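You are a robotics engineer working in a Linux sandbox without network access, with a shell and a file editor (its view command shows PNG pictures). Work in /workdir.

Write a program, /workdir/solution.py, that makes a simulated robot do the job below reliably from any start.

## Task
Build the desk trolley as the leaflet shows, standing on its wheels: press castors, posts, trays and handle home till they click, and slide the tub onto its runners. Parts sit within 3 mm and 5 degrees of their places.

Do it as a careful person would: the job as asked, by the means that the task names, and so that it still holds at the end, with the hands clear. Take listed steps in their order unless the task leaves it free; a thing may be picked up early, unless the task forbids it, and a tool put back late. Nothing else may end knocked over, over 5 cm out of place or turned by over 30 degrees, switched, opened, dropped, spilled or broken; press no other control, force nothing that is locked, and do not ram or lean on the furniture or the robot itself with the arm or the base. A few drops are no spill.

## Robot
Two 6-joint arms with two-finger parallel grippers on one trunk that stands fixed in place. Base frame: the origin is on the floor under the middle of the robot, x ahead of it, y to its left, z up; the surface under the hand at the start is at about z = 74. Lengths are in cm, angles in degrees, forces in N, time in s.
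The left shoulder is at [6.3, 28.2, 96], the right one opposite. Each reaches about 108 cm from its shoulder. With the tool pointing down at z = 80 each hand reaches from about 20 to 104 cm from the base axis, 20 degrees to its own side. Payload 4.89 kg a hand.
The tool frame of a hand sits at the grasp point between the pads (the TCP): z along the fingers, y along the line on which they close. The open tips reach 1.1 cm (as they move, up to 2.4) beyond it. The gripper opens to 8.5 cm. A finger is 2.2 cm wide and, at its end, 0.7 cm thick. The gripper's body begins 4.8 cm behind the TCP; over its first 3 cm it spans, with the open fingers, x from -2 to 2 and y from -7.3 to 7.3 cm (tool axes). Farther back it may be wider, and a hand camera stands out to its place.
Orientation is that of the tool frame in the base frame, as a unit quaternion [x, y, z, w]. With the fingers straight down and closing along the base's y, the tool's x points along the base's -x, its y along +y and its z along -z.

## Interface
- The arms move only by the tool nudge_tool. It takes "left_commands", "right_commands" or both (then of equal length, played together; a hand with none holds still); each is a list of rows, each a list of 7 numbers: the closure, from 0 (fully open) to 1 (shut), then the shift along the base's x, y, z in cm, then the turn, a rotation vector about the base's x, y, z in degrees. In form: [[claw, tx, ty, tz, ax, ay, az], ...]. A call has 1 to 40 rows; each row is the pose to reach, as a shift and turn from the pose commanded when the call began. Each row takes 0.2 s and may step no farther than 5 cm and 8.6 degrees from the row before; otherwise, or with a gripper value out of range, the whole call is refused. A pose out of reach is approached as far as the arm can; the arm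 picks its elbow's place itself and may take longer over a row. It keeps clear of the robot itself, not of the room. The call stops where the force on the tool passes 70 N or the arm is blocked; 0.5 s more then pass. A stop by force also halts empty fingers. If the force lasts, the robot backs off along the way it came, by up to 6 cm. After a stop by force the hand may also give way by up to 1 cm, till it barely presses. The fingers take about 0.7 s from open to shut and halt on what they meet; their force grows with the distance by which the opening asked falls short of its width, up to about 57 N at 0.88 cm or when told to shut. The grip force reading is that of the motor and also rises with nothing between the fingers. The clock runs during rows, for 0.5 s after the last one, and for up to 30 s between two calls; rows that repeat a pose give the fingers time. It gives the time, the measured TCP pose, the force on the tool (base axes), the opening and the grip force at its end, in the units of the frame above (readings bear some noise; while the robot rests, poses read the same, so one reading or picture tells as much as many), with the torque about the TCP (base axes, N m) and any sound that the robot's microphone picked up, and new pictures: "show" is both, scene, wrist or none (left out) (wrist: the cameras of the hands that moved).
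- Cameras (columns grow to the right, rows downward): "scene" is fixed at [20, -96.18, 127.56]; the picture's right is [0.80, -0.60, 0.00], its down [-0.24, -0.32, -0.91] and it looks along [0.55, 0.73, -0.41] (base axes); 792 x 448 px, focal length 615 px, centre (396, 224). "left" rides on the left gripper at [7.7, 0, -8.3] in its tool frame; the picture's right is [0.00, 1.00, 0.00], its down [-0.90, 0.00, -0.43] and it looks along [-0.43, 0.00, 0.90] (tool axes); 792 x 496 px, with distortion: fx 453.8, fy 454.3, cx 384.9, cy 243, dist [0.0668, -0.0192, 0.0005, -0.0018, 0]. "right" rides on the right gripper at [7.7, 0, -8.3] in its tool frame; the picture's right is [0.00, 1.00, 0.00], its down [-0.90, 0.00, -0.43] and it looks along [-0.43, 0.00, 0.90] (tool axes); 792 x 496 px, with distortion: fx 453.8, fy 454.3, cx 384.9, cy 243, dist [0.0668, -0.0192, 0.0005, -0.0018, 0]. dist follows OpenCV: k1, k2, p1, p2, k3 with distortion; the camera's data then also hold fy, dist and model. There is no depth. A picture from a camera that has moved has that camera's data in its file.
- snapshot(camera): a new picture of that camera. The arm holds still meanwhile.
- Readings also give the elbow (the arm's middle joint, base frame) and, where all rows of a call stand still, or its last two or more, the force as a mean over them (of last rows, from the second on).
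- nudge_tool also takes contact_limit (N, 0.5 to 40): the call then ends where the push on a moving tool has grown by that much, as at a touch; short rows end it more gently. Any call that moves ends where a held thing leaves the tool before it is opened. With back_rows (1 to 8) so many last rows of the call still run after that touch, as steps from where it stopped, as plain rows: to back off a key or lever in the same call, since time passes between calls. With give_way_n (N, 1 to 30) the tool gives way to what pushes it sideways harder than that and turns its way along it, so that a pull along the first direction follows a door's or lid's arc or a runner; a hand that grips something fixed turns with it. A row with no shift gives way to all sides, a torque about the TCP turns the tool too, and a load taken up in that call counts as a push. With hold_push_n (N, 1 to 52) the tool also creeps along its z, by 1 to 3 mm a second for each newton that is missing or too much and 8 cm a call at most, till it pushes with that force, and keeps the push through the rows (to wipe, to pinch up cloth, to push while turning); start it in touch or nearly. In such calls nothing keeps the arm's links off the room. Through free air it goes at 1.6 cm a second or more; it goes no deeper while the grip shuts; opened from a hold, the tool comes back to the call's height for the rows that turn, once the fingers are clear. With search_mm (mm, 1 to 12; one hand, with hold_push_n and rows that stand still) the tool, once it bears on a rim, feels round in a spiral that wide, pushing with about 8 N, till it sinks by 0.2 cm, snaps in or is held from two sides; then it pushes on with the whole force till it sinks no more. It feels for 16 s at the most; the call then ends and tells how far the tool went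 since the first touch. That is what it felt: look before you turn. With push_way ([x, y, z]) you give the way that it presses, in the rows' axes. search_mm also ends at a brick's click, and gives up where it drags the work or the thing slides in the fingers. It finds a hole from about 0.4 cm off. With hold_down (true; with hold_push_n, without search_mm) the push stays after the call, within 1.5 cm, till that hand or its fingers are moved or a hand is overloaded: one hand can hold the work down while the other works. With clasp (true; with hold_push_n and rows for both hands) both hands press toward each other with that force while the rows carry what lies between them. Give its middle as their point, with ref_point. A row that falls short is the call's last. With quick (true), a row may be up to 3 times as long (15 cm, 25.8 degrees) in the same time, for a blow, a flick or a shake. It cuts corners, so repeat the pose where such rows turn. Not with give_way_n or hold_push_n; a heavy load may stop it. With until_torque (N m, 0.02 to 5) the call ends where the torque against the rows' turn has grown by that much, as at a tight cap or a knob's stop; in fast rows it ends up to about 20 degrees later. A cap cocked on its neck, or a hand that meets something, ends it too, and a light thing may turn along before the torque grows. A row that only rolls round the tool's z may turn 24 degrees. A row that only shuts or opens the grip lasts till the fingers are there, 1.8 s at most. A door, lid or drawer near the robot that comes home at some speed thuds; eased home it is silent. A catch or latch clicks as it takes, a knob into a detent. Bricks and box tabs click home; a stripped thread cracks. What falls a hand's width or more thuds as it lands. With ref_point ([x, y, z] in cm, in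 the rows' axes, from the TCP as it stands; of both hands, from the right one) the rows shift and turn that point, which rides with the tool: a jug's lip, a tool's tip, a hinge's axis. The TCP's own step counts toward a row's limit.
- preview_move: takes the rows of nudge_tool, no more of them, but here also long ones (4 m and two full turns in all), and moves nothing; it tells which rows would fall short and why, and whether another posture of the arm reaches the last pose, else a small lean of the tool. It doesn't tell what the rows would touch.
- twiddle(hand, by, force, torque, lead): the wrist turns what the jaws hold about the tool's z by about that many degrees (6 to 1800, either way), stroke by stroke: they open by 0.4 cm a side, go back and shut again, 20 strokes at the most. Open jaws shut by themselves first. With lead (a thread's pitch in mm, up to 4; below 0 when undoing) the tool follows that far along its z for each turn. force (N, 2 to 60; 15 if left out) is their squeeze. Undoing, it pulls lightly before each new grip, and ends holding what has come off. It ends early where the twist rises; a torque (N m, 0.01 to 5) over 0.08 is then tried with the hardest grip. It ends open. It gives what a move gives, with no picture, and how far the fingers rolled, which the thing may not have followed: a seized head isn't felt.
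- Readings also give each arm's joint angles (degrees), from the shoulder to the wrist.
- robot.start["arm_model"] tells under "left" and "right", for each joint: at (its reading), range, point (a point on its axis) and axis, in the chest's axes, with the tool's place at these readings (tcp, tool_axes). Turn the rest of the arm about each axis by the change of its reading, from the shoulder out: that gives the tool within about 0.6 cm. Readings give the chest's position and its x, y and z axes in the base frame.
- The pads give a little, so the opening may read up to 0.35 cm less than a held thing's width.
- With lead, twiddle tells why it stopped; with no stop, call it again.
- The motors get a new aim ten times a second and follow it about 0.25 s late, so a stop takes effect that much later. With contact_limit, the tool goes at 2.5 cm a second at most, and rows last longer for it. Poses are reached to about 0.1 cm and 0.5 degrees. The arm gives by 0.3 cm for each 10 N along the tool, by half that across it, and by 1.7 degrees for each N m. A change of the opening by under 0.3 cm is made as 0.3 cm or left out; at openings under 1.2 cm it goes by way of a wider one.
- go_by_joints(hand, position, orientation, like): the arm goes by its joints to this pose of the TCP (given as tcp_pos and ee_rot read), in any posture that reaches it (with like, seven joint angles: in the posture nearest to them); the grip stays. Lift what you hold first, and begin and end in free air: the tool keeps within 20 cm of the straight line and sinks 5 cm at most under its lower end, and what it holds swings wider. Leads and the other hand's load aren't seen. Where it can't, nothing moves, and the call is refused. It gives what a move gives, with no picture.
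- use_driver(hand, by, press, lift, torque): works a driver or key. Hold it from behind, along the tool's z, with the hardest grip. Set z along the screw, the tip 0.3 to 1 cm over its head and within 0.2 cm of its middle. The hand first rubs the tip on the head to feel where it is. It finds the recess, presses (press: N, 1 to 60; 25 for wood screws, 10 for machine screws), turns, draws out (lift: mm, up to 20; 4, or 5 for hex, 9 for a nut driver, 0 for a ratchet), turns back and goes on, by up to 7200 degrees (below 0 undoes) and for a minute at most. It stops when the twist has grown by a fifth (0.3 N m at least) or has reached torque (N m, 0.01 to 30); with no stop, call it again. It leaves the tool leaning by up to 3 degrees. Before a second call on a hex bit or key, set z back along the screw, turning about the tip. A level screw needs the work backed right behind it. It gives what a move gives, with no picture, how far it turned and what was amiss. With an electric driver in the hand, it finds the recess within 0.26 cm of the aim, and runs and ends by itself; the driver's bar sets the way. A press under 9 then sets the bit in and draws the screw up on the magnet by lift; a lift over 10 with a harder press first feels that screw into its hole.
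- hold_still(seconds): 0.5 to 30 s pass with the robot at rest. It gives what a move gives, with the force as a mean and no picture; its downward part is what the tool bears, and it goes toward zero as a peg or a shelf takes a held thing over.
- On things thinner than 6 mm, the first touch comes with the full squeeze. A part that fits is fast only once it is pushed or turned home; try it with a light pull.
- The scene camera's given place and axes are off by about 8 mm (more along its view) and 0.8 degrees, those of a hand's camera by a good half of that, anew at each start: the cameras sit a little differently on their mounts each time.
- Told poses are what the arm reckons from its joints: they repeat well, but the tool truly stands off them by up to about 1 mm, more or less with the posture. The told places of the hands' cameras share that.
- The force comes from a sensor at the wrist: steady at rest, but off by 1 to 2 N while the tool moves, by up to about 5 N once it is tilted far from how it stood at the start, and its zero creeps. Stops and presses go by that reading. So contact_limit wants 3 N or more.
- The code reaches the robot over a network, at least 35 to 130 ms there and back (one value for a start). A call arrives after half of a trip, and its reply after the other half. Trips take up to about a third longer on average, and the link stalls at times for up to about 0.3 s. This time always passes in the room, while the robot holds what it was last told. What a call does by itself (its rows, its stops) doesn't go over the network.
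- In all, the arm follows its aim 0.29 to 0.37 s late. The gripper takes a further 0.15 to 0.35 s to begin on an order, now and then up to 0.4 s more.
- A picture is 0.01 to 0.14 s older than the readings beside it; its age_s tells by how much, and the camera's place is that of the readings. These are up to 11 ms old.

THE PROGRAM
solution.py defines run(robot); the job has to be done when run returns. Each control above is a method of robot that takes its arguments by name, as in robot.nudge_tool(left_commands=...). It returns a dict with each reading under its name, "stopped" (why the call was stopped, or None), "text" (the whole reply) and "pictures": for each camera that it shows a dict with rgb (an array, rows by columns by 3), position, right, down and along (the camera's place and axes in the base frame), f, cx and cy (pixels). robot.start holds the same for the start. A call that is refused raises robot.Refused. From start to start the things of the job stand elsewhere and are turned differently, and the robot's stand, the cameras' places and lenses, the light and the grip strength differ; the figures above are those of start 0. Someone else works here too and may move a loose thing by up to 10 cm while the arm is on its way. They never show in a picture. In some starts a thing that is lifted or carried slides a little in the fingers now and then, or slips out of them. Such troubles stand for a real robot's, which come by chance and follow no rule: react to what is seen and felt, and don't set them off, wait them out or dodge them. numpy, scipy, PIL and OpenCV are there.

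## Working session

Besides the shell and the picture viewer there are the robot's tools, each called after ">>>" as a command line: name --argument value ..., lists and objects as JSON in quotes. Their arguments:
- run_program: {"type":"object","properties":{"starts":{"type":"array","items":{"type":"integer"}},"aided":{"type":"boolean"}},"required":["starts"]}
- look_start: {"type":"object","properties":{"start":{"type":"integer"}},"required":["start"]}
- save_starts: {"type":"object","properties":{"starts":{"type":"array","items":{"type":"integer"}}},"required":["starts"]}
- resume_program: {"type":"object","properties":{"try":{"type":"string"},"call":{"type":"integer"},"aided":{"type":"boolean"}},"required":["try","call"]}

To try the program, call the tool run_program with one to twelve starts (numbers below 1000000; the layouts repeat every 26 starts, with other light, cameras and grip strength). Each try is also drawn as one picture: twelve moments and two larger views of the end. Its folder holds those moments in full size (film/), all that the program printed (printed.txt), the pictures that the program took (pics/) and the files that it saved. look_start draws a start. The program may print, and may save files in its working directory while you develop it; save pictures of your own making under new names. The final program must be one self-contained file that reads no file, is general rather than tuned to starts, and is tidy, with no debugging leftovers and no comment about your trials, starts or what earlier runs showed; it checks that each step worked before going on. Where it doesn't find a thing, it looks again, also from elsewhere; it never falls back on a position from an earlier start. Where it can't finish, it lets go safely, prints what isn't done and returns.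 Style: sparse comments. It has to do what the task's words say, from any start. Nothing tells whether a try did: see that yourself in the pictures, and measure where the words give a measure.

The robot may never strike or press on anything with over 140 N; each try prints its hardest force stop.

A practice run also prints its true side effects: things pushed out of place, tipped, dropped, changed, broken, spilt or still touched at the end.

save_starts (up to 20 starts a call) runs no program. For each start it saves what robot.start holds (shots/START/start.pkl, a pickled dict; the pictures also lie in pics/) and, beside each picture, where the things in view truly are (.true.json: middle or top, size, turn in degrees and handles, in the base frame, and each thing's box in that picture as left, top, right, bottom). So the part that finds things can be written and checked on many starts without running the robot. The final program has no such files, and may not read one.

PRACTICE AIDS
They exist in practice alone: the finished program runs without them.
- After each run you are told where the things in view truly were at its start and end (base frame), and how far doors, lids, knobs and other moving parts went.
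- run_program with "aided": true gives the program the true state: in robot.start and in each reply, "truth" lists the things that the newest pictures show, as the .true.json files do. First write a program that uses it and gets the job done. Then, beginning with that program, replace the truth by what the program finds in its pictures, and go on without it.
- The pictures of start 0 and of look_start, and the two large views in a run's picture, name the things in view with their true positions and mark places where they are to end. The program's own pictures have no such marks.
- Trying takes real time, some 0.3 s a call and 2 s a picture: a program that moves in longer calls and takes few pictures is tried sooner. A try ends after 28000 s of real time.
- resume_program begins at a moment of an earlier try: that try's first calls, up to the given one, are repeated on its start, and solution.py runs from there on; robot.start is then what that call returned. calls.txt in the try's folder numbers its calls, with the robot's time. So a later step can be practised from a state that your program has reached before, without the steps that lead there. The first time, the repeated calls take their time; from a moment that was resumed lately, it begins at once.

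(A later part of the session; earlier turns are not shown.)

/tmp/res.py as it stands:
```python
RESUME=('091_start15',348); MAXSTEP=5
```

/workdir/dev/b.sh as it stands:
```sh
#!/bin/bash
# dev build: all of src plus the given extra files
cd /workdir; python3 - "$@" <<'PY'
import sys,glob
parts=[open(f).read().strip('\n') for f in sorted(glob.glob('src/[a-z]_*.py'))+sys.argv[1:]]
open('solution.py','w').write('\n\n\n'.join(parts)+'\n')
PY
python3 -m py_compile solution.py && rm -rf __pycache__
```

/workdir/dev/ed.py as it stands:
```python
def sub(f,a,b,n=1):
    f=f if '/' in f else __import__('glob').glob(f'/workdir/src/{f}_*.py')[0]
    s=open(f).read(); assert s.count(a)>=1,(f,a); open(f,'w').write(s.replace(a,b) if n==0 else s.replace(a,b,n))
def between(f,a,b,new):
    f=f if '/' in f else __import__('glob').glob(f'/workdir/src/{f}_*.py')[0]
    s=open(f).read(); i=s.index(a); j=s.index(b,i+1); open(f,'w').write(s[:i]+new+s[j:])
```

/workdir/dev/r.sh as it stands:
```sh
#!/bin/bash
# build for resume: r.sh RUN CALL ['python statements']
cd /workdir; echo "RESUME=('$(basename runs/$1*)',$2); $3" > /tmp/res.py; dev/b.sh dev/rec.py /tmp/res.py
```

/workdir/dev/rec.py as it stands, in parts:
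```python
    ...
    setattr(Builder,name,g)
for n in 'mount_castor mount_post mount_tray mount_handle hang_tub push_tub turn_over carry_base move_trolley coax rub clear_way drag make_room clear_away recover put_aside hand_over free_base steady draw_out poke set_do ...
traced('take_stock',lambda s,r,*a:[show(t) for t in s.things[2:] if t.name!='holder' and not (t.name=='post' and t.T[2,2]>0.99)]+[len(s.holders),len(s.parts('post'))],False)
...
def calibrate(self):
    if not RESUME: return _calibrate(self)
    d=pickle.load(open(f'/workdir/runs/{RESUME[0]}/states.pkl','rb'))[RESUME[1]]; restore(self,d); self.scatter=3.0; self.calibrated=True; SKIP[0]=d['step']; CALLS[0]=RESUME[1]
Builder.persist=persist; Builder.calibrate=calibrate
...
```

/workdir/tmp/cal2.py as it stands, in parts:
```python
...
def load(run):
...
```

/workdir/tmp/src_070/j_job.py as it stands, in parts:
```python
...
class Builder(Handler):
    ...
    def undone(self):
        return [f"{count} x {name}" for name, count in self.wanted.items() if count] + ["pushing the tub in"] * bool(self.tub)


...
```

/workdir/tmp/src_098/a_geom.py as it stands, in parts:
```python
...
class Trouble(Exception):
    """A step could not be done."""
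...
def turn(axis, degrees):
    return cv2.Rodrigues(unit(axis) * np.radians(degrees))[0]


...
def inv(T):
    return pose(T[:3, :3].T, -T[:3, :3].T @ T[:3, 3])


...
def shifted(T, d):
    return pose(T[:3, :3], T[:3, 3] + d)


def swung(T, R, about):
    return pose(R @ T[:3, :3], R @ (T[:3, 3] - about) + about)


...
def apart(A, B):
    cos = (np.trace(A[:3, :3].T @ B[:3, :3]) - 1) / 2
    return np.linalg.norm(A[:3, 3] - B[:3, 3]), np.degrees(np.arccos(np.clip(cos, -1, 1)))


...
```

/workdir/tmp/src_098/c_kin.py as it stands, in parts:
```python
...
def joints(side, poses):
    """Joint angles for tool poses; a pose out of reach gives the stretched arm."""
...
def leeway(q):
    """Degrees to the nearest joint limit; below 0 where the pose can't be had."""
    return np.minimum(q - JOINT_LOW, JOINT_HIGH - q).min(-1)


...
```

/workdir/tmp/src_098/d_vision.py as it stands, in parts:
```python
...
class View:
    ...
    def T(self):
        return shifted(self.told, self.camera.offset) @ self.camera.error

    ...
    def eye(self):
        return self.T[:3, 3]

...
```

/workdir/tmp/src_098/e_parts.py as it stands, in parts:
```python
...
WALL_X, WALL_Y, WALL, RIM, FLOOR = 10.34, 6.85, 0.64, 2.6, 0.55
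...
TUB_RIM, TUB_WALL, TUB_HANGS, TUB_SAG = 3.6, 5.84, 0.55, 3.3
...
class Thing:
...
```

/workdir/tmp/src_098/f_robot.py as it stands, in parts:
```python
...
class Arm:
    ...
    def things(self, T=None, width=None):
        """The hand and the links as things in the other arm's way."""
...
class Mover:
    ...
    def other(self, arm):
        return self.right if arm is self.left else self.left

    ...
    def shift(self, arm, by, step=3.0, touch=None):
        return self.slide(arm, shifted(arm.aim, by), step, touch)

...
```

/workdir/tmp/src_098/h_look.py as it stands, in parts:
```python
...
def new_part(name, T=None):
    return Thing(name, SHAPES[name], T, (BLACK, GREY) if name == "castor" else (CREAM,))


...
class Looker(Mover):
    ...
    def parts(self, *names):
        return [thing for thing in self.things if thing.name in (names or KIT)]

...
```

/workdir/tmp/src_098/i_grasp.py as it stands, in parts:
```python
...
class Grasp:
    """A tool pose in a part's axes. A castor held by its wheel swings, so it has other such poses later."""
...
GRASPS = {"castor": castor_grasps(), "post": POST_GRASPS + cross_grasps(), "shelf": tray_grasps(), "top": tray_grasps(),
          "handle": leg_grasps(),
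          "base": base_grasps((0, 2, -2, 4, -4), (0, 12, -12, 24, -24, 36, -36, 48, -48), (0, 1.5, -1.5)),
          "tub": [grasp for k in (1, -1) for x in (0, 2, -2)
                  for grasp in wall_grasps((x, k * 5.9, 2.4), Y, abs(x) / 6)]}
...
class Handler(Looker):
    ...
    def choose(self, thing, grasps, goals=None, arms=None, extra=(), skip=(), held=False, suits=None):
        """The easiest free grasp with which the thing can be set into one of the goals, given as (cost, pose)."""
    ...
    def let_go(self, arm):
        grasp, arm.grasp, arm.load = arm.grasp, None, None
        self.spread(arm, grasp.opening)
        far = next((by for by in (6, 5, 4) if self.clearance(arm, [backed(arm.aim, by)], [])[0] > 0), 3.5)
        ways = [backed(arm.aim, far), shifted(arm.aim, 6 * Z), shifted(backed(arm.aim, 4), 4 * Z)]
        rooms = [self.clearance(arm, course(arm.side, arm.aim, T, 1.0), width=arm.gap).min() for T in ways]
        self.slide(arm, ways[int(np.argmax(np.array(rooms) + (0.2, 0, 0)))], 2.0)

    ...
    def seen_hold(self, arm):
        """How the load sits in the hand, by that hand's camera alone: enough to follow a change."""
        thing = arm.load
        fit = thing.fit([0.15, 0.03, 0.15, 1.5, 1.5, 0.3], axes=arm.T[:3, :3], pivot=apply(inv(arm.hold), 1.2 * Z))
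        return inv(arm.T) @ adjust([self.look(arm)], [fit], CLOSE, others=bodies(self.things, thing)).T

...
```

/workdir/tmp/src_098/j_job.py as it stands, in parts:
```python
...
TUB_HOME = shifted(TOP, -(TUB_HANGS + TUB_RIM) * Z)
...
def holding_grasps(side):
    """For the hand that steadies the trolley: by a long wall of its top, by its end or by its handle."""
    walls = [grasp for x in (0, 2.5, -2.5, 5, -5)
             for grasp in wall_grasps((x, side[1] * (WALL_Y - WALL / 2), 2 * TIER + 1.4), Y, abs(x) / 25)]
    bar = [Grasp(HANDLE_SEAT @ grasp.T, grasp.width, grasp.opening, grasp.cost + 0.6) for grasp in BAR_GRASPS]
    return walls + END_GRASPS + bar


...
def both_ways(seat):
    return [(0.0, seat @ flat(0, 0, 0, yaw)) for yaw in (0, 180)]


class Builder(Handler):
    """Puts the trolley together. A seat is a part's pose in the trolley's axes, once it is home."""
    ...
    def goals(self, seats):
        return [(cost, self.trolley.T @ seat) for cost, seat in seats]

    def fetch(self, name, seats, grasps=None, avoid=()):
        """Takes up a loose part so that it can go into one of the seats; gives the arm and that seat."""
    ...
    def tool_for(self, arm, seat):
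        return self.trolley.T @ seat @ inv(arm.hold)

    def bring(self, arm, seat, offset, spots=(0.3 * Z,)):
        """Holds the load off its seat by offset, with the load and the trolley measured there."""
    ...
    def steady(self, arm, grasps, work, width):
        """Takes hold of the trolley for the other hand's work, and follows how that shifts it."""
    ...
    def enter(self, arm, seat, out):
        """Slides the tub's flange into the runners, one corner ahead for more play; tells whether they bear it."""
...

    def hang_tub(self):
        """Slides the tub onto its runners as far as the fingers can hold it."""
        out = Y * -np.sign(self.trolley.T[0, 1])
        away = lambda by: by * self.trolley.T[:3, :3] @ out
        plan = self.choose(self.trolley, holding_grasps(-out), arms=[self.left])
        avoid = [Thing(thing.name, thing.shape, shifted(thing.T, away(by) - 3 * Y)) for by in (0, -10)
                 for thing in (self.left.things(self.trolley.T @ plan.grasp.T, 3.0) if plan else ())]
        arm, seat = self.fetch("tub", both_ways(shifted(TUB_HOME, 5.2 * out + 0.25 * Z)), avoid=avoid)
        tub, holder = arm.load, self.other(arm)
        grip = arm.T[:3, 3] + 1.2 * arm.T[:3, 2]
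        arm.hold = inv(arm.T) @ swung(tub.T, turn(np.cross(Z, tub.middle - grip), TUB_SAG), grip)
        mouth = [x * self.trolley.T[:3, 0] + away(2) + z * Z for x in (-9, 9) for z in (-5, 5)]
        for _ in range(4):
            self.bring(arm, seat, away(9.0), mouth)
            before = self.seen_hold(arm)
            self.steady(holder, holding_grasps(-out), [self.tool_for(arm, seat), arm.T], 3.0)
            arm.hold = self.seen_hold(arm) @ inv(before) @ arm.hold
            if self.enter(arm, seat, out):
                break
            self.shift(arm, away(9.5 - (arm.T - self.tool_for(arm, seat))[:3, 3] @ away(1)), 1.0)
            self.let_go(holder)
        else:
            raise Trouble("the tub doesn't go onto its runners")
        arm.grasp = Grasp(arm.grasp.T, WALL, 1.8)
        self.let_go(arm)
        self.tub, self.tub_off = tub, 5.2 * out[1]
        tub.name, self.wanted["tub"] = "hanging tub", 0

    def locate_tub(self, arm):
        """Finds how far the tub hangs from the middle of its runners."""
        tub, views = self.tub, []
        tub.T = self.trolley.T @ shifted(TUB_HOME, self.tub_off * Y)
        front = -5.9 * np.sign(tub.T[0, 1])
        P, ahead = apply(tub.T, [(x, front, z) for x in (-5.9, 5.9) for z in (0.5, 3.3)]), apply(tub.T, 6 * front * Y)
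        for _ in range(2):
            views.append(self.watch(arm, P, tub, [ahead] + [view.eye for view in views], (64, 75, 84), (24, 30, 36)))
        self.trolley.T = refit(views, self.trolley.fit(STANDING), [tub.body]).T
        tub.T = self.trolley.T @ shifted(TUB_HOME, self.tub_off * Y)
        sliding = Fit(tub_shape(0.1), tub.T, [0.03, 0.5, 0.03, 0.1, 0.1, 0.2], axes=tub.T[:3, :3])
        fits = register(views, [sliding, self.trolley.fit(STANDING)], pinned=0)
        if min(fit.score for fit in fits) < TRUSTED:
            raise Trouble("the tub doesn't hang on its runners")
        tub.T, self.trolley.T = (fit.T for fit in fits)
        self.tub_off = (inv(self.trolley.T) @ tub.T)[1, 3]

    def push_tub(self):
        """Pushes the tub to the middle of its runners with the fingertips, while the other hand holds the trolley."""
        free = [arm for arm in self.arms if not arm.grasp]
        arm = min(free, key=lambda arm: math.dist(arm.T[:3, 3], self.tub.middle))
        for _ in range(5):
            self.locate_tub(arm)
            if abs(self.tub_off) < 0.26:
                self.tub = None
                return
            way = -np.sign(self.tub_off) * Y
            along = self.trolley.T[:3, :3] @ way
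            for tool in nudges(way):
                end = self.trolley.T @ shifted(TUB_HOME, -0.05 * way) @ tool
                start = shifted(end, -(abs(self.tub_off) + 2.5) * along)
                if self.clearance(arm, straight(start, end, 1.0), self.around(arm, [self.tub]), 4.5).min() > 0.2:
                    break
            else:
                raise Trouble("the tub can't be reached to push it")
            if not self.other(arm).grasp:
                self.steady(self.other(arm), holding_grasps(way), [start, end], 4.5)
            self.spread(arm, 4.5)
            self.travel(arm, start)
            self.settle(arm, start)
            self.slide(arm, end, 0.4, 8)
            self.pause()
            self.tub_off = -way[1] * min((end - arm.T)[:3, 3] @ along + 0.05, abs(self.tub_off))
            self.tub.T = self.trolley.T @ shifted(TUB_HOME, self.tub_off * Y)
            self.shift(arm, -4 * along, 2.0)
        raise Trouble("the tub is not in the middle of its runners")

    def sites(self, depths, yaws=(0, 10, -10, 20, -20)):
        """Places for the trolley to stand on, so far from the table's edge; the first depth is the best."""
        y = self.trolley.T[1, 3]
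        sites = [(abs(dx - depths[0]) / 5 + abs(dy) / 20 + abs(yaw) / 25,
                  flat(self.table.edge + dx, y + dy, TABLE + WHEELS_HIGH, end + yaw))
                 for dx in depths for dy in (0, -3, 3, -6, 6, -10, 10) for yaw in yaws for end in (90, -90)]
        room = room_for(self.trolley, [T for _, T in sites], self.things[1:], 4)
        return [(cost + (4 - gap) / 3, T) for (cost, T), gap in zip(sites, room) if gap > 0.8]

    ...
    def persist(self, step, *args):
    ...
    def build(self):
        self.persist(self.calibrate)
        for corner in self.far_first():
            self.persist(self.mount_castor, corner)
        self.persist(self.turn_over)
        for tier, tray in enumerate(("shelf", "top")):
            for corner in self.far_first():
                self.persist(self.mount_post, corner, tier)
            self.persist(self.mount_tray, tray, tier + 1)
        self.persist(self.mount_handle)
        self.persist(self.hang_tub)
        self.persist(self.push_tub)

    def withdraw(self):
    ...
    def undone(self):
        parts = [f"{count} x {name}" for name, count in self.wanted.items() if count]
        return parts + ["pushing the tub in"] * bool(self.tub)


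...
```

```bash
cd /workdir; PYTHONPATH=dev python3 - <<'E'
from ed import *
between('j','    def hang_tub(self):','    def locate_tub(self, arm):','''    def hang_tub(self):
        """Slides the tub onto its runners as far as the fingers can hold it."""
        out = Y * -np.sign(self.trolley.T[0, 1])
        away = lambda by: by * self.trolley.T[:3, :3] @ out
        seats = both_ways(shifted(TUB_HOME, 5.2 * out + 0.25 * Z))
        plan = self.choose(self.trolley, holding_grasps(-out), arms=[self.left])
        avoid = [Thing(thing.name, thing.shape, shifted(thing.T, away(by) - 3 * Y)) for by in (0, -10)
                 for thing in (self.left.things(self.trolley.T @ plan.grasp.T, 3.0) if plan else ())]
        if not self.choose(new_part("tub", np.eye(4)), GRASPS["tub"], self.goals(seats), None, avoid, held=True):
            avoid = ()
        arm, seat = self.fetch("tub", seats, avoid=avoid)
        tub, holder = arm.load, self.other(arm)
        grip = arm.T[:3, 3] + 1.2 * arm.T[:3, 2]
        arm.hold = inv(arm.T) @ swung(tub.T, turn(np.cross(Z, tub.middle - grip), TUB_SAG), grip)
        mouth = [x * self.trolley.T[:3, 0] + away(2) + z * Z for x in (-9, 9) for z in (-5, 5)]
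        for _ in range(5):
            self.bring(arm, seat, away(9.0), mouth)
            before = self.seen_hold(arm)
            self.steady(holder, holding_grasps(-out), [self.tool_for(arm, seat), arm.T], 3.0)
            hold = self.seen_hold(arm) @ inv(before) @ arm.hold
            far, bent = apart(hold, arm.hold)
            if far < 0.35 and bent < 1.2:
                arm.hold = hold
                if self.enter(arm, seat, out):
                    break
                self.shift(arm, away(9.5 - (arm.T - self.tool_for(arm, seat))[:3, 3] @ away(1)), 1.0)
            self.let_go(holder)
        else:
            raise Trouble("the tub doesn't go onto its runners")
        arm.grasp = Grasp(arm.grasp.T, WALL, 1.8)
        self.let_go(arm)
        self.tub, self.tub_off = tub, 5.2 * out[1]
        tub.name = "hanging tub"

''')
sub('j','''                self.tub = None
                return
''','''                return
''')
sub('j','''    def sites(self, depths''','''    def mount_tub(self):
        if self.tub and self.parts("tub"):  # it has dropped off its runners
            self.things.remove(self.tub)
            self.tub = None
        if not self.tub:
            self.hang_tub()
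        self.push_tub()
        self.wanted["tub"] = 0

    def sites(self, depths''')
sub('j','''        self.persist(self.hang_tub)
        self.persist(self.push_tub)
''','''        self.persist(self.mount_tub)
''')
sub('j','''        parts = [f"{count} x {name}" for name, count in self.wanted.items() if count]
        return parts + ["pushing the tub in"] * bool(self.tub)
''','''        return [f"{count} x {name}" for name, count in self.wanted.items() if count]
''')
E
cat dev/ed.py; grep -n "def hang_tub" -B2 -A3 src/j_job.py; grep -n "def locate_tub" -B3 -A2 src/j_job.py; sed -n '/^def cream_spots/,/^def /p;/^def find_rectangles/,/^def /p;/^def fit_fallen/,/^def /p' src/g_find.py
```

```text
def sub(f,a,b,n=1):
    f=f if '/' in f else __import__('glob').glob(f'/workdir/src/{f}_*.py')[0]
    s=open(f).read(); assert s.count(a)>=1,(f,a); open(f,'w').write(s.replace(a,b) if n==0 else s.replace(a,b,n))
def between(f,a,b,new):
    f=f if '/' in f else __import__('glob').glob(f'/workdir/src/{f}_*.py')[0]
    s=open(f).read(); i=s.index(a); j=s.index(b,i+1); open(f,'w').write(s[:i]+new+s[j:])
410-        return False
411-
412:    def hang_tub(self):
413-        """Slides the tub onto its runners as far as the fingers can hold it."""
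414-        out = Y * -np.sign(self.trolley.T[0, 1])
415-        away = lambda by: by * self.trolley.T[:3, :3] @ out
443-        self.tub, self.tub_off = tub, 5.2 * out[1]
444-        tub.name = "hanging tub"
445-
446:    def locate_tub(self, arm):
447-        """Finds how far the tub hangs from the middle of its runners."""
448-        tub, views = self.tub, []
def find_rectangles(views, size, height, colours, most, known=(), ignore=(BLACK,)):
    """Poses on the table at which a rectangle of that colour stands out from what is around it."""
    hits, seen = share(views, level(height), colours, ignore, known)
    grey = share(views, level(height), (GREY,), known=known)[0]
    inside, around = (2 * hits - seen) / (seen + 0.1), (seen - 2 * (hits + grey)) / (seen + 0.1)
    yaws, scores = np.arange(0, 180, 5), []
    for yaw in yaws:
        out = beyond(size, yaw)
        kernels = [k.astype(np.float32) / k.sum() for k in ((out < 0) & (out > -3.5), (out > 0.3) & (out < 2))]
        scores.append(cv2.filter2D(inside, -1, kernels[0]) + cv2.filter2D(around, -1, kernels[1]))
    best, way = np.max(scores, 0), np.argmax(scores, 0)
    return [flat(*xy, TABLE, yaws[way[tuple(cells(xy))]]) for xy in peaks(best, 0.75, min(size), most)]


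@functools.lru_cache(4096)
def depth_along(shape, up):
def fit_fallen(views, thing, known):
    """A tray or the tub that may have dropped, and come to lie with one side up on something."""
    poses = [shifted(thing.T, -drop * Z) for drop in (0, 1.5, 3)] + [fit_loose(views, thing, thing.middle[:2], known).T]
    fit = best_fit(views, thing, poses, LOOSE, bodies(known), 4)
    for _ in range(2):
        fit = max((refit(views, fit.at(fit.T @ flat(0, 0, 0, yaw)), bodies(known), CLOSE) for yaw in LARGE[thing.name]),
                  key=SCORE)
    return fit


def fit_tumbled(views, base, xy, known):
def cream_spots(views, known, free):
    solid = free * np.maximum.reduce([solidity(views, level(z), (CREAM,), (), known) for z in (0.9, 2.2, 3.6, 6.3)])
    return peaks(cv2.filter2D((solid > 0.4) * solid, -1, disc(6)), 0.015, 8, 3)


def find_slender(views, thing, known, free):
```

```bash
cd /workdir; sed -i "s/SKIP\[0\]=d\['step'\];/SKIP[0]=min(d['step'],17); self.wanted['tub']=1;/" dev/rec.py; sed -i "s/mount_handle hang_tub/mount_handle mount_tub hang_tub/" dev/rec.py; awk 'length>120' src/*.py; dev/r.sh 099_start461 808
```

```text
(no output)
```

>>> resume_program --try "099_start461" --call 808

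```text
start 461: the program ran to its end; ended at 1797 s after 140 calls; force stops 0; side effects: none; picture: runs/100_start461/film.png
truly, at the start (base frame, cm): desk trolley base middle [81.5, -11.5, 75.3], turned -90.0 degrees; small hanging tub middle [69.4, -57.5, 75.8], turned 13.0 degrees; small castor middle [71.4, -46.4, 74.6], turned -30.0 degrees; small castor middle [63.0, -42.7, 74.7], turned 131.0 degrees; small castor middle [85.7, -31.9, 74.7], turned 105.0 degrees; small castor middle [69.3, -19.8, 74.7], turned -113.0 degrees; short post middle [67.7, 27.1, 79.5], turned -91.0 degrees; short post middle [67.6, 22.1, 79.5], turned -91.0 degrees; short post middle [67.5, 17.1, 79.5], turned -91.0 degrees; short post middle [67.4, 12.1, 79.5], turned -91.0 degrees; desk trolley shelf middle [97.8, 22.6, 75.3], turned 90.0 degrees; desk trolley top middle [87.8, -46.1, 75.8], turned 93.0 degrees; small push handle middle [83.9, 4.1, 75.7], turned -92.0 degrees; short post middle [73.1, 27.0, 79.5], turned -91.0 degrees; short post middle [73.0, 22.0, 79.5], turned -91.0 degrees; short post middle [72.9, 17.0, 79.5], turned -91.0 degrees
truly, at the end (base frame, cm): desk trolley base middle [80.3, -11.8, 80.4], turned 90.0 degrees; small hanging tub middle [80.3, -11.7, 97.0], turned -90.0 degrees; small castor middle [74.7, -21.0, 78.2], turned -135.0 degrees; small castor middle [74.6, -2.6, 78.2], turned 136.0 degrees; short post middle [74.6, -2.6, 95.5], turned -1.0 degrees; short post middle [74.7, -21.0, 95.5], turned 29.0 degrees; short post middle [74.6, -2.6, 85.4], turned 103.0 degrees; desk trolley shelf middle [80.3, -11.8, 90.5], turned 90.0 degrees; desk trolley top middle [80.4, -11.8, 100.1], turned -89.0 degrees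; small push handle middle [80.4, -22.2, 104.4], turned -89.0 degrees; short post middle [86.1, -20.9, 95.5], turned -89.0 degrees; short post middle [86.1, -20.9, 85.4], turned 44.0 degrees; castor block middle [69.5, -32.0, 74.8], turned -90.0 degrees
truly, parts that move: small castor hood turns from 0 (shut) to 360 (open) degrees: -17.2 at the start, -114.1 to 237.9 on the way, -19.9 at the end
the tub doesn't hang on its runners
The trolley is built.
```

```bash
cd /workdir; cut -c1-220 runs/100_start461/log.txt | head -50
```

```text
[808 p0 1s] == step 17 wall 978
[808 p0 1s] mount_tub
[808 p0 1s] push_tub
[809 p0 2s]    heard: thud
[813 p2 3s] !! locate_tub the tub doesn't hang on its runners pics [0, 1] scores [0.32, 0.69]
[813 p2 3s] recover
[858 p17 11s]    examine -> tub(69.43 -4.90 76.56 y-75.5 t20.6) pics [15, 16, 14] scores [0.47]
[858 p17 11s]    take_stock -> base(79.43 -11.81 79.21 y-88.6 t0.1) hanging tub(74.28 -11.89 95.29 y-88.5 t0.1) tub(69.43 -4.90 76.56 y-75.5 t20.6) 3 0
[858 p17 11s] mount_tub
[858 p17 11s] hang_tub
[864 p20 17s]    examine -> tub(70.15 -6.84 79.10 y-81.2 t59.3) pics [18, 19, 17] scores [0.89]
[871 p21 18s]    approach -> right tub(70.20 -6.82 79.09 y-81.0 t59.6) G(w0.6 o3.0 c0.32) tool (68.90 -6.60 86.59 y90.3 t120.2) pics [20] scores [0.81]
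[873 p21 18s]    close -> 0.68
[884 p24 47s]    measure -> tub(64.00 -11.85 95.12 y91.6 t0.7) base(80.36 -11.54 79.14 y-89.4 t0.2) hold [ 0.19 -5.58  5.69]  pics [21, 22, 23] scores [0.67, 0.69]
[893 p27 49s]    measure -> tub(66.18 -11.96 95.77 y90.7 t0.6) base(80.35 -11.57 79.15 y-89.6 t0.2) hold [ 0.31 -5.62  5.4 ]  pics [24, 25, 26] scores [0.71, 0.67]
[897 p28 49s]    seen_hold -> (66.15 -11.66 95.50 y90.9 t0.5) (0.13 0.03 -0.08 y0.1 t0.7) [-0.21 -0.63 -0.04] pics [27] scores [0.7]
[897 p28 49s] steady left   3.0
[904 p29 50s]    approach -> left base(80.36 -11.70 79.05 y-89.5 t0.1) G(w0.6 o3.0 c0.16) tool (79.94 -1.68 102.71 y-179.5 t170.2) pics [28] scores [0.75]
[907 p30 50s]    close -> 0.64
[908 p31 50s]    steady -> base(80.36 -11.61 79.15 y-89.5 t0.2) pics [30] scores [0.7]
[909 p32 50s]    seen_hold -> (66.15 -11.65 95.50 y90.9 t0.5) (0.14 0.03 -0.08 y0.2 t0.7) [-0.18 -0.69 -0.11] pics [31] scores [0.69]
[923 p32 50s]    enter -> True
[925 p32 50s] push_tub
[932 p34 51s]    locate_tub -> (-0.02 -5.28 0.07 y-0.1 t0.3) base(80.34 -11.64 79.18 y-89.5 t0.2) pics [32, 33] scores [0.89, 0.72]
[944 p36 53s]    locate_tub -> (0.02 -0.09 0.07 y0.1 t0.0) base(80.35 -11.69 79.19 y-89.5 t0.2) pics [34, 35] scores [0.64, 0.72]
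[948 p36 53s] end
```

```bash
cd /workdir; cat > /tmp/h.py <<'E'
_pt=Builder.push_tub; NN=[0]
def push_tub(self):
    NN[0]+=1
    if NN[0]<3: raise Trouble('forced')
    return _pt(self)
Builder.push_tub=push_tub
E
echo "RESUME=('099_start454',773)" > /tmp/res.py; dev/b.sh dev/rec.py /tmp/res.py /tmp/h.py
```

```text
(no output)
```

>>> resume_program --try "099_start454" --call 773

```text
start 454: the program ran to its end; ended at 1858 s after 196 calls; force stops 0; side effects: none; picture: runs/101_start454/film.png
truly, at the start (base frame, cm): desk trolley base middle [81.5, -6.5, 75.3], turned -90.0 degrees; small hanging tub middle [74.6, -45.2, 75.8], turned -126.0 degrees; small castor middle [64.9, -16.2, 74.7], turned -66.0 degrees; small castor middle [84.0, -25.5, 74.7], turned 87.0 degrees; small castor middle [69.1, -12.3, 74.7], turned -101.0 degrees; small castor middle [69.3, 0.0, 74.7], turned 154.0 degrees; short post middle [71.5, 32.9, 79.5], turned -86.0 degrees; short post middle [71.8, 27.9, 79.5], turned -86.0 degrees; short post middle [72.1, 22.9, 79.5], turned -86.0 degrees; short post middle [72.5, 17.9, 79.5], turned -86.0 degrees; desk trolley shelf middle [90.1, 19.1, 75.3], turned -86.0 degrees; desk trolley top middle [97.8, -36.0, 75.8], turned 77.0 degrees; small push handle middle [70.9, 8.8, 78.3], turned -89.0 degrees; short post middle [76.9, 33.2, 79.5], turned -86.0 degrees; short post middle [77.2, 28.2, 79.5], turned -86.0 degrees; short post middle [77.5, 23.2, 79.5], turned -86.0 degrees
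truly, at the end (base frame, cm): desk trolley base middle [78.3, -6.6, 80.4], turned 91.0 degrees; small hanging tub middle [78.2, -6.7, 97.0], turned -89.0 degrees; small castor middle [72.8, -15.9, 78.2], turned -123.0 degrees; small castor middle [72.4, 2.5, 78.2], turned 140.0 degrees; short post middle [72.4, 2.5, 95.5], turned 155.0 degrees; short post middle [72.4, 2.5, 85.4], turned -55.0 degrees; short post middle [72.8, -15.9, 85.4], turned -11.0 degrees; desk trolley shelf middle [78.3, -6.6, 90.5], turned -89.0 degrees; desk trolley top middle [78.3, -6.6, 100.1], turned 91.0 degrees; small push handle middle [78.1, 3.8, 104.4], turned 91.0 degrees; short post middle [83.8, 2.7, 95.5], turned 49.0 degrees; short post middle [72.8, -15.9, 95.5], turned -41.0 degrees; short post middle [83.8, 2.7, 85.4], turned -9.0 degrees; castor block middle [69.5, -27.0, 74.8], turned -90.0 degrees
truly, parts that move: small castor hood turns from 0 (shut) to 360 (open) degrees: 133.4 at the start, -114.6 to 133.5 on the way, 37 at the end
forced
forced
The trolley is built.
```

```bash
cd /workdir; cut -c1-200 runs/101_start454/log.txt | head -50
```

```text
[773 p0 2s] == step 17 wall 901
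[773 p0 2s] mount_tub
[773 p0 2s] hang_tub
[780 p1 5s]    approach -> right tub(74.46 -45.22 74.11 y54.1 t0.2) G(w0.6 o3.0 c0.45) tool (69.57 -41.95 78.96 y54.1 t174.9) pics [0] scores [0.81]
[782 p1 5s]    close -> 0.67
[794 p4 8s]    measure -> tub(62.93 -7.39 95.49 y91.0 t0.6) base(78.19 -7.14 79.20 y90.5 t0.2) hold [-0.4   5.62  5.24]  pics [1, 2, 3] scores [0.78, 0.73]
[798 p5 8s]    seen_hold -> (63.96 -7.23 95.42 y90.3 t1.1) (0.06 0.03 -0.06 y-0.1 t0.5) [0.5  0.15 0.11] pics [4] scores [0.53]
[798 p5 8s] steady left   3.0
[806 p6 8s]    approach -> left base(78.21 -7.15 79.17 y90.6 t0.1) G(w1.6 o3.4 c0.60) tool (78.13 4.69 107.64 y-179.6 t164.6) pics [5] scores [0.75]
[809 p7 9s]    close -> 1.57
[810 p8 9s]    steady -> base(78.20 -7.02 79.19 y90.6 t0.2) pics [7] scores [0.75]
[811 p9 9s]    seen_hold -> (64.00 -7.27 95.58 y90.4 t1.1) (0.02 -0.01 0.09 y0.0 t0.8) [-0.35 -0.69 -0.13] pics [8] scores [0.68]
[821 p12 11s]    measure -> tub(62.78 -7.01 95.41 y90.1 t1.1) base(78.21 -6.98 79.16 y90.5 t0.2) hold [-0.25  5.6   5.35]  pics [9, 10, 11] scores [0.79, 0.73]
[825 p13 11s]    seen_hold -> (64.09 -7.16 95.51 y90.5 t0.4) (-0.04 -0.01 -0.02 y-0.1 t0.2) [ 0.11 -0.12  0.12] pics [12] scores [0.8]
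[825 p13 11s] steady left   3.0
[833 p14 12s]    approach -> left base(78.15 -7.02 79.14 y90.5 t0.2) G(w1.6 o3.4 c0.60) tool (78.14 4.88 107.69 y-179.2 t164.7) pics [13] scores [0.74]
[836 p15 12s]    close -> 1.57
[837 p16 12s]    steady -> base(78.22 -6.93 79.16 y90.6 t0.2) pics [15] scores [0.62]
[838 p17 12s]    seen_hold -> (64.10 -7.17 95.48 y90.5 t0.4) (-0.06 -0.02 -0.04 y-0.1 t0.2) [ 0.02 -0.19  0.12] pics [16] scores [0.8]
[852 p17 12s]    enter -> True
[854 p17 12s] !! mount_tub forced pics [16] scores [0.8]
[854 p17 12s] recover
[893 p32 20s] !! examine the tub is not where it was pics [30, 31, 29] scores [0.08]
[899 p35 25s] !! examine the tub is not where it was pics [34, 32, 33] scores [0.14]
[899 p35 25s]    take_stock -> base(78.24 -6.83 79.17 y90.9 t0.2) hanging tub(73.10 -6.99 95.27 y90.6 t0.5) 3 0
[899 p35 25s] mount_tub
[899 p35 25s] !! mount_tub forced pics [34, 32, 33] scores [0.14]
[899 p35 25s] recover
[934 p50 32s] !! examine the tub is not where it was pics [49, 48, 47] scores [0.19]
[934 p50 32s]    take_stock -> base(78.26 -6.84 79.13 y90.8 t0.1) hanging tub(73.10 -6.99 95.27 y90.6 t0.5) 3 0
[934 p50 32s] mount_tub
[934 p50 32s] push_tub
[939 p52 34s]    locate_tub -> (-0.11 5.17 0.13 y-0.1 t0.2) base(78.19 -6.79 79.11 y91.0 t0.3) pics [50, 51] scores [0.75, 0.67]
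[939 p52 34s] steady left   4.5
[947 p53 34s]    approach -> left base(78.20 -6.88 79.18 y90.8 t0.2) G(w1.6 o3.4 c0.60) tool (78.04 5.18 107.58 y-179.1 t150.0) pics [52] scores [0.75]
[950 p54 34s]    close -> 1.57
[951 p55 34s]    steady -> base(78.19 -6.67 79.11 y91.0 t0.2) pics [54] scores [0.77]
[965 p57 36s]    locate_tub -> (-0.11 -0.01 0.04 y-0.1 t0.1) base(78.24 -6.65 79.06 y91.0 t0.0) pics [55, 56] scores [0.72, 0.65]
[969 p57 36s] end
```

```bash
cd /workdir; awk 'length>120' src/*.py; wc -l src/*.py | tail -1; cp -r src tmp/src_101; python3 - <<'E'
import pickle,glob
d=pickle.load(open(sorted(glob.glob('shots/*/start.pkl'))[0],'rb'))
m=d['arm_model']['right']
print(m.keys() if hasattr(m,'keys') else type(m))
for j in (m['joints'] if 'joints' in m else m): print(j if not isinstance(j,dict) else {k:j[k] for k in ('at','range')})
E
```

```text
  2959 total
dict_keys(['at', 'range', 'point', 'axis', 'slides', 'tcp', 'tool_axes'])
at
range
point
axis
slides
tcp
tool_axes
```

```bash
cd /workdir/tmp; cat > fl.py <<'E'
from pv import *
rng=np.random.default_rng(0)
Rs=Rotation.random(6000,rng).as_matrix(); Rs=Rs[Rs[:,2,2]<-0.5]
for y in (60,40,20,0):
    row=[]
    for x in (10,20,30,40,50,60):
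        T=np.tile(np.eye(4),(len(Rs),1,1)); T[:,:3,:3]=Rs; T[:,:3,3]=(x,y,2.5)
        row.append(int((leeway(joints(1,T))>=0).sum()))
    print(y,row)
E
python3 fl.py
```

```text
60 [0, 0, 0, 0, 0, 0]
40 [0, 0, 0, 0, 0, 0]
20 [0, 0, 0, 0, 0, 0]
0 [0, 0, 0, 0, 0, 0]
```

```bash
cd /workdir; python3 - <<'E'
import pickle,glob
d=pickle.load(open(sorted(glob.glob('shots/*/start.pkl'))[0],'rb'))
print(d['arm_model']['right']['range'])
E
cat src/b_shape.py; sed -n 1,215p src/g_find.py
```

```text
[[-170.0, 170.0], [-95.0, 112.0], [0.0, 0.0], [2.0, 164.0], [-66.0, 273.0], [-170.0, 170.0], [-175.0, 175.0]]

# ---------------------------------------------------------------- shapes

def portions(counts):
    """For items cut into so many pieces: each piece's item, and its middle from 0 to 1."""
    counts = counts.astype(int)
    k = np.repeat(np.arange(len(counts)), counts)
    return k, ((np.arange(len(k)) - (np.cumsum(counts) - counts)[k] + 0.5) / counts[k])[:, None]


class Shape:
    """A union of boxes and rods, with the edges that a camera sees of it."""

    def __init__(self):
        self.boxes, self.rods, self.lines, self.rings, self.tubes = [], [], [], [], []

    def box(self, lo, hi, edges=1.0):
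        lo, hi = np.minimum(lo, hi).astype(float), np.maximum(lo, hi).astype(float)
        self.boxes.append(((lo + hi) / 2, (hi - lo) / 2))
        corners = np.array(list(itertools.product(*zip(lo, hi))))
        if edges:
            for i, j in itertools.combinations(range(8), 2):
                if i ^ j in (1, 2, 4):
                    self.line(corners[i], corners[j], edges)
        return self

    def rod(self, a, b, r, edges=1.0, caps=(1.0, 1.0), r_end=None):
        a, b = np.array(a, float), np.array(b, float)
        r_end = r if r_end is None else r_end
        self.rods.append((a, b, min(r, r_end)))
        if edges:
            self.tubes.append((a, b, r, r_end, edges, np.zeros(3)))
        for centre, radius, weight in ((a, r, caps[0]), (b, r_end, caps[1])):
            if weight:
                self.ring(centre, b - a, radius, weight)
        return self

    def rounded(self, a, b, inward, r, weight=1.0, crease=0.2):
        """An edge from a to b that is rounded off; inward is the sum of its faces' inward normals."""
        self.tubes.append((a + r * inward, b + r * inward, r, r, weight, inward))
        return self.line(a + 0.3 * r * inward, b + 0.3 * r * inward, crease) if crease else self

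    def line(self, a, b, weight=1.0):
        self.lines.append((np.array(a, float), np.array(b, float), weight))
        return self

    def ring(self, centre, axis, r, weight=1.0):
        self.rings.append((np.array(centre, float), across(axis), r, weight))
        return self

    def add(self, other, by):
        self.boxes += [(centre + by, half) for centre, half in other.boxes]
        self.rings += [(centre + by, *rest) for centre, *rest in other.rings]
        for kind in ("rods", "lines", "tubes"):
            getattr(self, kind).extend((a + by, b + by, *rest) for a, b, *rest in getattr(other, kind))
        return self

    def bounds(self, R=np.eye(3)):
        ends = [R @ centre + k * np.abs(R) @ half for centre, half in self.boxes for k in (-1, 1)]
        for a, b, r in self.rods:
            ends += [R @ p + k * r * np.sqrt(1.0001 - (R @ unit(b - a)) ** 2) for p in (a, b) for k in (-1, 1)]
        return np.min(ends, 0), np.max(ends, 0)

    def middle(self):
        return np.mean(self.bounds(), 0)

    def balls(self, least=0.3):
        """Rows of x, y, z, radius that together fill the shape."""
        found = []
        for centre, half in self.boxes:
            r = max(half.min(), least)
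            inner = np.maximum(half - r, 0)
            grid = [np.linspace(-h, h, 1 + int(np.ceil(1.3 * h / r))) for h in inner]
            found += [(*(centre + p), r) for p in itertools.product(*grid)]
        for a, b, r in self.rods:
            length = np.linalg.norm(b - a)
            inner = max(length / 2 - 0.7 * r, 0)
            found += [(*((a + b) / 2 + t * unit(b - a)), r)
                      for t in np.linspace(-inner, inner, 1 + int(np.ceil(2 * inner / r)))]
        return np.array(found)

    def edges(self, eye, step):
        """Points, tangents and weights of the edges that are in sight from eye."""
        found = []
        lines = [np.array(k) for k in zip(*self.lines)] or [np.zeros((0, 3)), np.zeros((0, 3)), np.zeros(0)]
        if self.tubes:
            a, b, ra, rb, weight, inward = (np.array(k) for k in zip(*self.tubes))
            axis = unit(b - a)
            up = ((eye - a) * axis).sum(1)
            off = eye - a - axis * up[:, None]
            radius = ra + (rb - ra) * up / np.linalg.norm(b - a, axis=1)
            cos = (radius / (np.linalg.norm(off, axis=1) + 1e-9))[:, None]
            for side in (-1, 1):
                n = unit(off) * cos + side * np.cross(axis, unit(off)) * np.sqrt(np.maximum(1 - cos * cos, 0))
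                new = a + ra[:, None] * n, b + rb[:, None] * n, weight
                outside = (np.abs(cos[:, 0]) < 0.95) & (((n + 0.47 * inward) * inward).sum(1) <= 0)
                lines = [np.concatenate([old, k[outside]]) for old, k in zip(lines, new)]
        a, b, weight = lines
        k, t = portions(np.maximum(1, np.linalg.norm(b - a, axis=1) / step))
        found.append((a[k] + (b - a)[k] * t, unit(b - a)[k], weight[k]))
        if self.rings:
            centre, R, r, weight = (np.array(k) for k in zip(*self.rings))
            k, t = portions(np.maximum(14, 2 * np.pi * r / step))
            cos, sin = np.cos(2 * np.pi * t), np.sin(2 * np.pi * t)
            found.append((centre[k] + r[k, None] * (cos * R[k, :, 0] + sin * R[k, :, 1]),
                          cos * R[k, :, 1] - sin * R[k, :, 0], weight[k]))
        P, along, weight = (np.concatenate(k) for k in zip(*found))
        seen = ~self.hides(eye, P + 0.04 * unit(eye - P), -0.02)
        return P[seen], along[seen], weight[seen]

    def hides(self, eye, P, grow=0.0):
        """Whether the shape lies between eye and each point."""
        D = np.ascontiguousarray((P - eye).T) + 1e-9
        hit = np.zeros(len(P), bool)
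        for centre, half in self.boxes:
            t0, t1 = (centre - half - grow - eye)[:, None] / D, (centre + half + grow - eye)[:, None] / D
            enter, leave = np.minimum(t0, t1).max(0), np.maximum(t0, t1).min(0)
            hit |= (enter < leave) & (enter < 1) & (leave > 0)
        squares = (D * D).sum(0)
        for a, b, r in self.rods:
            length, o = math.dist(a, b), eye - a
            axis = (b - a) / length
            da, oa = axis @ D + 1e-12, o @ axis
            A, B = squares - da * da + 1e-9, o @ D - oa * da
            disc = B * B - A * (o @ o - oa * oa - (r + grow) ** 2)
            near = np.nonzero(disc > 0)[0]
            if len(near):
                A, B, da, root = A[near], B[near], da[near], np.sqrt(disc[near])
                t0, t1 = (-grow - oa) / da, (length + grow - oa) / da
                enter = np.maximum((-B - root) / A, np.minimum(t0, t1))
                leave = np.minimum((-B + root) / A, np.maximum(t0, t1))
                hit[near] |= (enter < leave) & (enter < 1) & (leave > 0)
        return hit

    def distance(self, P):
        """Signed distance of each point from the shape."""
        best = np.full(len(P), np.inf)
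        parts = [np.abs(P - centre) - half for centre, half in self.boxes]
        for a, b, r in self.rods:
            length, axis = np.linalg.norm(b - a), unit(b - a)
            h = (P - a) @ axis
            radial = np.linalg.norm(P - a - h[:, None] * axis, axis=1)
            parts.append(np.column_stack([radial - r, np.abs(h - length / 2) - length / 2]))
        for q in parts:
            best = np.minimum(best, np.linalg.norm(np.maximum(q, 0), axis=1) + np.minimum(q.max(1), 0))
        return best

# ---------------------------------------------------------------- finding things

CELL = 0.4
TRUSTED, PLAIN = 0.4, 0.65
PLAN = np.moveaxis(np.mgrid[44:128:CELL, -88:66:CELL], 0, -1)


def cells(P):
    return np.clip(np.rint((P[..., :2] - PLAN[0, 0]) / CELL), 0, np.array(PLAN.shape[:2]) - 1).astype(np.int32)


def share(views, P, colours, ignore=(), known=()):
    """For each point: in how many views it has one of the colours, and in how many it can be judged."""
    points = P.reshape(-1, 3).astype(np.float32)
    hits, seen = np.zeros((2, len(points)), np.float32)
    among = lambda kinds: np.isin(np.arange(HIDDEN + 1), kinds)
    for view in views:
        uv = view.project(points)
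        inside = np.nonzero(view.within(uv))[0]
        u, v = np.rint(uv[inside]).astype(int).T
        label = view.shown()[v, u]
        for thing in known:
            outline = view.project(thing.corners(0.2))
            lo, hi = outline.min(0), outline.max(0)
            k = np.nonzero(among(thing.colours)[label] & (u > lo[0]) & (u < hi[0]) & (v > lo[1]) & (v < hi[1]))[0]
            if len(k):
                eye, Q = apply(inv(thing.T), view.eye), apply(inv(thing.T), points[inside[k]])
                depth = np.where(among(colours)[label[k]], 3, 1)[:, None]
                label[k[thing.crate.hides(eye, eye + depth * (Q - eye), 0.2)]] = HIDDEN
        hits[inside] += among(colours)[label]
        seen[inside] += ~among((HIDDEN, *ignore))[label]
    return hits.reshape(P.shape[:-1]), seen.reshape(P.shape[:-1])


def level(height):
    return np.dstack([PLAN, np.full(PLAN.shape[:2], TABLE + height)])


def solidity(views, P, colours, ignore=(), known=()):
    hits, seen = share(views, P, colours, ignore, known)
    return (hits / (seen + 0.4)) ** 2


def open_table(table, leaflet):
    """The cells of the plan where a loose part can be."""
    x, y = np.moveaxis(PLAN, 2, 0)
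    free = (x > table.edge - 0.4) & (x < min(table.edge + 55, 114))
    free &= (y > table.sides[0] + 1) & (y < table.sides[1] - 1)
    depth, side, _ = np.moveaxis(apply(inv(leaflet.T), level(1)), 2, 0)
    return free & ((depth < -0.5) | (np.abs(side) > leaflet.bounds[1][1]))


def disc(radius):
    n = int(radius / CELL)
    kernel = (np.hypot(*np.mgrid[-n:n + 1, -n:n + 1]) * CELL <= radius).astype(np.float32)
    return kernel / kernel.sum()


def peaks(values, least, spacing, most):
    values, found = values.copy(), []
    while len(found) < most and values.max() > least:
        found.append(PLAN[np.unravel_index(values.argmax(), values.shape)])
        values[np.linalg.norm(PLAN - found[-1], axis=2) < spacing] = 0
    return found


def beyond(size, yaw):
    """For the cells round a turned rectangle: how far outside it they lie."""
    n = int((np.hypot(*size) / 2 + 2.5) / CELL)
    grid = np.moveaxis(np.mgrid[-n:n + 1, -n:n + 1], 0, -1) * CELL
    return (np.abs(grid @ turn(Z, yaw)[:2, :2]) - np.array(size) / 2).max(2)


def find_rectangles(views, size, height, colours, most, known=(), ignore=(BLACK,)):
    """Poses on the table at which a rectangle of that colour stands out from what is around it."""
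    hits, seen = share(views, level(height), colours, ignore, known)
    grey = share(views, level(height), (GREY,), known=known)[0]
    inside, around = (2 * hits - seen) / (seen + 0.1), (seen - 2 * (hits + grey)) / (seen + 0.1)
    yaws, scores = np.arange(0, 180, 5), []
    for yaw in yaws:
        out = beyond(size, yaw)
        kernels = [k.astype(np.float32) / k.sum() for k in ((out < 0) & (out > -3.5), (out > 0.3) & (out < 2))]
        scores.append(cv2.filter2D(inside, -1, kernels[0]) + cv2.filter2D(around, -1, kernels[1]))
    best, way = np.max(scores, 0), np.argmax(scores, 0)
    return [flat(*xy, TABLE, yaws[way[tuple(cells(xy))]]) for xy in peaks(best, 0.75, min(size), most)]


@functools.lru_cache(4096)
def depth_along(shape, up):
    return shape.bounds(across(up).T)[0][2]


def lowest(shape, R):
    return depth_along(shape, tuple(R[2].round(3)))


def resting(shape, T, height=0.0):
    return pose(T[:3, :3], (*T[:2, 3], TABLE + height - lowest(shape, T[:3, :3])))


def best_views(views, thing, most, others=()):
    """The views that show most of the thing, and largest."""
    P = apply(thing.T, thing.core)
    worth = [view.sees(P, others).mean() ** 2 / np.linalg.norm(view.eye - thing.middle) for view in views]
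    return [views[k] for k in np.argsort(worth)[::-1][:most] if worth[k] > 0.1 * max(worth)]


def best_fit(views, thing, poses, spread, others=(), most=3):
    """Fits the thing from each of the poses, and gives the fit that agrees best with the views."""
    thing = Thing(thing.name, thing.shape, poses[0], thing.colours)
    views = best_views(views, thing, most, others)
    pivot = (thing.bounds[0] + thing.bounds[1]) / 2
    fits = [Fit(thing.shape, T, spread, thing.colours, pivot=pivot) for T in poses]
    return max((adjust(views, [fit], COARSE, others=others) for fit in fits if views), key=lambda fit: fit.score,
               default=fits[0])


def bodies(things, but=None):
    """What may hide a thing from a camera."""
    return [thing.body for thing in things if thing is not but and thing.name not in ("table", "leaflet")]


def presence(views, thing, others=()):
    """The share of the thing that has its colour in the views."""
    P = apply(thing.T, thing.core)
    hits = seen = 0
    for view in views:
        u, v = np.rint(view.project(P[view.sees(P, others)])).astype(int).T
        label = view.label[v, u]
        hits, seen = hits + np.maximum(np.isin(label, thing.colours), 0.7 * (label == GREY)).sum(), seen + len(u)
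    return hits / (seen + 0.5)


def confirm(views, thing, spread, others=(), plan=COARSE, least=TRUSTED):
    """Fits the thing from where it is thought to be; tells whether it is there."""
    views, before = best_views(views, thing, 4, others), thing.T
    if views:
        fit = refit(views, thing.fit(spread, pivot=np.mean(thing.bounds, 0)), others, plan)
        thing.T = fit.T
        if fit.score > least and presence(views, thing, others) > max(1.05 - fit.score, 0.35):
            return True
    thing.T = before
    return False


def search(views, thing, points, xy, radius, rotations, heights, most, known, size=0.3):
    """Resting poses near xy that put the thing's points where the views have its colour."""
    middle = points.mean(0)
    half = radius + np.linalg.norm(points - middle, axis=1).max() + 2 * size
    corner = np.array([xy[0] - half, xy[1] - half, TABLE])
    turned = (points - middle) @ rotations.transpose(0, 2, 1)
    lift = np.array([-lowest(thing.shape, R) + R[2] @ middle for R in rotations])
    turned[:, :, 2] += lift[:, None]
    count = np.ceil(np.array([2 * half, 2 * half, turned[:, :, 2].max() + max(heights)]) / size).astype(int) + 2
    voxels = corner + size * np.moveaxis(np.indices(count), 0, -1)
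    views = sorted(views, key=lambda view: -view.sees(voxels[::9, ::9, 4].reshape(-1, 3)).mean())[:7]
    solid = gaussian_filter(solidity(views, voxels, thing.colours, (), known), 0.8).ravel()
    steps = np.arange(-int(radius / size), int(radius / size) + 1, 2)
    shifts = np.array(list(itertools.product(steps, steps, np.rint(np.array(heights) / size).astype(int))))
    strides = np.array([count[1] * count[2], count[2], 1])
    found = []
    for R, up, cells in zip(rotations, lift, np.rint((turned + (half, half, 0)) / size).astype(int) @ strides):
        scores = solid[cells + (shifts @ strides)[:, None]].sum(1)
        found.append((scores.max(), pose(R, (*xy, TABLE + up) + size * shifts[scores.argmax()] - R @ middle)))
    return distinct([T for _, T in sorted(found, key=lambda pair: -pair[0])[:150]], most, np.inf, 28)


LYING = [0.6, 0.6, 0.02, 0.05, 0.05, 4]
UPRIGHT = [0.4, 0.4, 0.02, 0.05, 0.05, 0.01]
LOOSE = [0.6, 0.6, 0.4, 8, 8, 8]
UPSIDE_DOWN = pose(turn(X, 180))
LARGE = {"shelf": (0,), "top": (0, 180), "tub": (0, 90)}


def find_table(views):
    """The table top as far as it is blue, and the leaflet that stands on it."""
    hits, seen = share(views, level(0), (BLUE,), (BLACK,))
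    blue = cv2.morphologyEx((hits > 0.6 * seen).astype(np.uint8), cv2.MORPH_OPEN, np.ones((5, 5), np.uint8)) > 0
    if blue.sum() * CELL ** 2 < 1000:
        raise Trouble("the table is not in view")
    edge = np.median(PLAN[blue.argmax(0), 0, 0][blue.any(0)]) - CELL / 2
    right, left = np.percentile(PLAN[blue][:, 1], (0.3, 99.7))
    table = Thing("table", Shape().box((edge, right - 60, TABLE - 8), (edge + 90, left + 60, TABLE), 0), np.eye(4), ())
    table.edge, table.sides = edge, (right, left)
    covered = (hits <= 0.15 * seen).astype(np.float32)
    inside = (PLAN[..., 0] > edge + 20) & (PLAN[..., 1] > right + 20) & (PLAN[..., 1] < left - 20)
    feet = [(PLAN[-1, 0, 0], 0.0, 0.0)]
    for yaw in range(-24, 25, 2):
        kernel = (beyond((12, 40), yaw) < 0).astype(np.float32)
        full = cv2.filter2D(covered, -1, kernel / kernel.sum(), borderType=cv2.BORDER_REPLICATE)
        spots = PLAN[inside & (full > 0.985)]
        if len(spots):
            feet.append((*spots[spots[:, 0] < spots[:, 0].min() + 0.5].mean(0), yaw))
    x, y, yaw = min(feet)
    T = flat(x, y, TABLE, yaw) @ pose(turn(Y, 28), -6 * X)
    return [table, Thing("leaflet", Shape().box((0, -23, -1), (14, 23, 33), 0), T, (GREY, CREAM, BLACK))]


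def tray_poses(tray, T):
    """The ways in which a tray or the tub can lie that have the same outline."""
    ways = [UPSIDE_DOWN] if tray.name == "base" else [flat(0, 0, 0, yaw) for yaw in LARGE[tray.name]]
    return [resting(tray.shape, T @ way) for way in ways]


def find_trays(views, trays, known=(), spread=LYING, most_views=3):
    """Gives each tray the outline that it fits best."""
    spots = find_rectangles(views, (20.9, 13.9), 2.2, (CREAM,), len(trays) + 1, known)
    others = bodies(known)
    fits = [[best_fit(views, tray, tray_poses(tray, T), spread, others, most_views) for T in spots] for tray in trays]
    for choice in sorted(itertools.permutations(range(len(spots)), len(trays)),
                         key=lambda choice: -sum(row[k].score for row, k in zip(fits, choice)))[:1]:
        return [row[k] for row, k in zip(fits, choice)]
    return []
```

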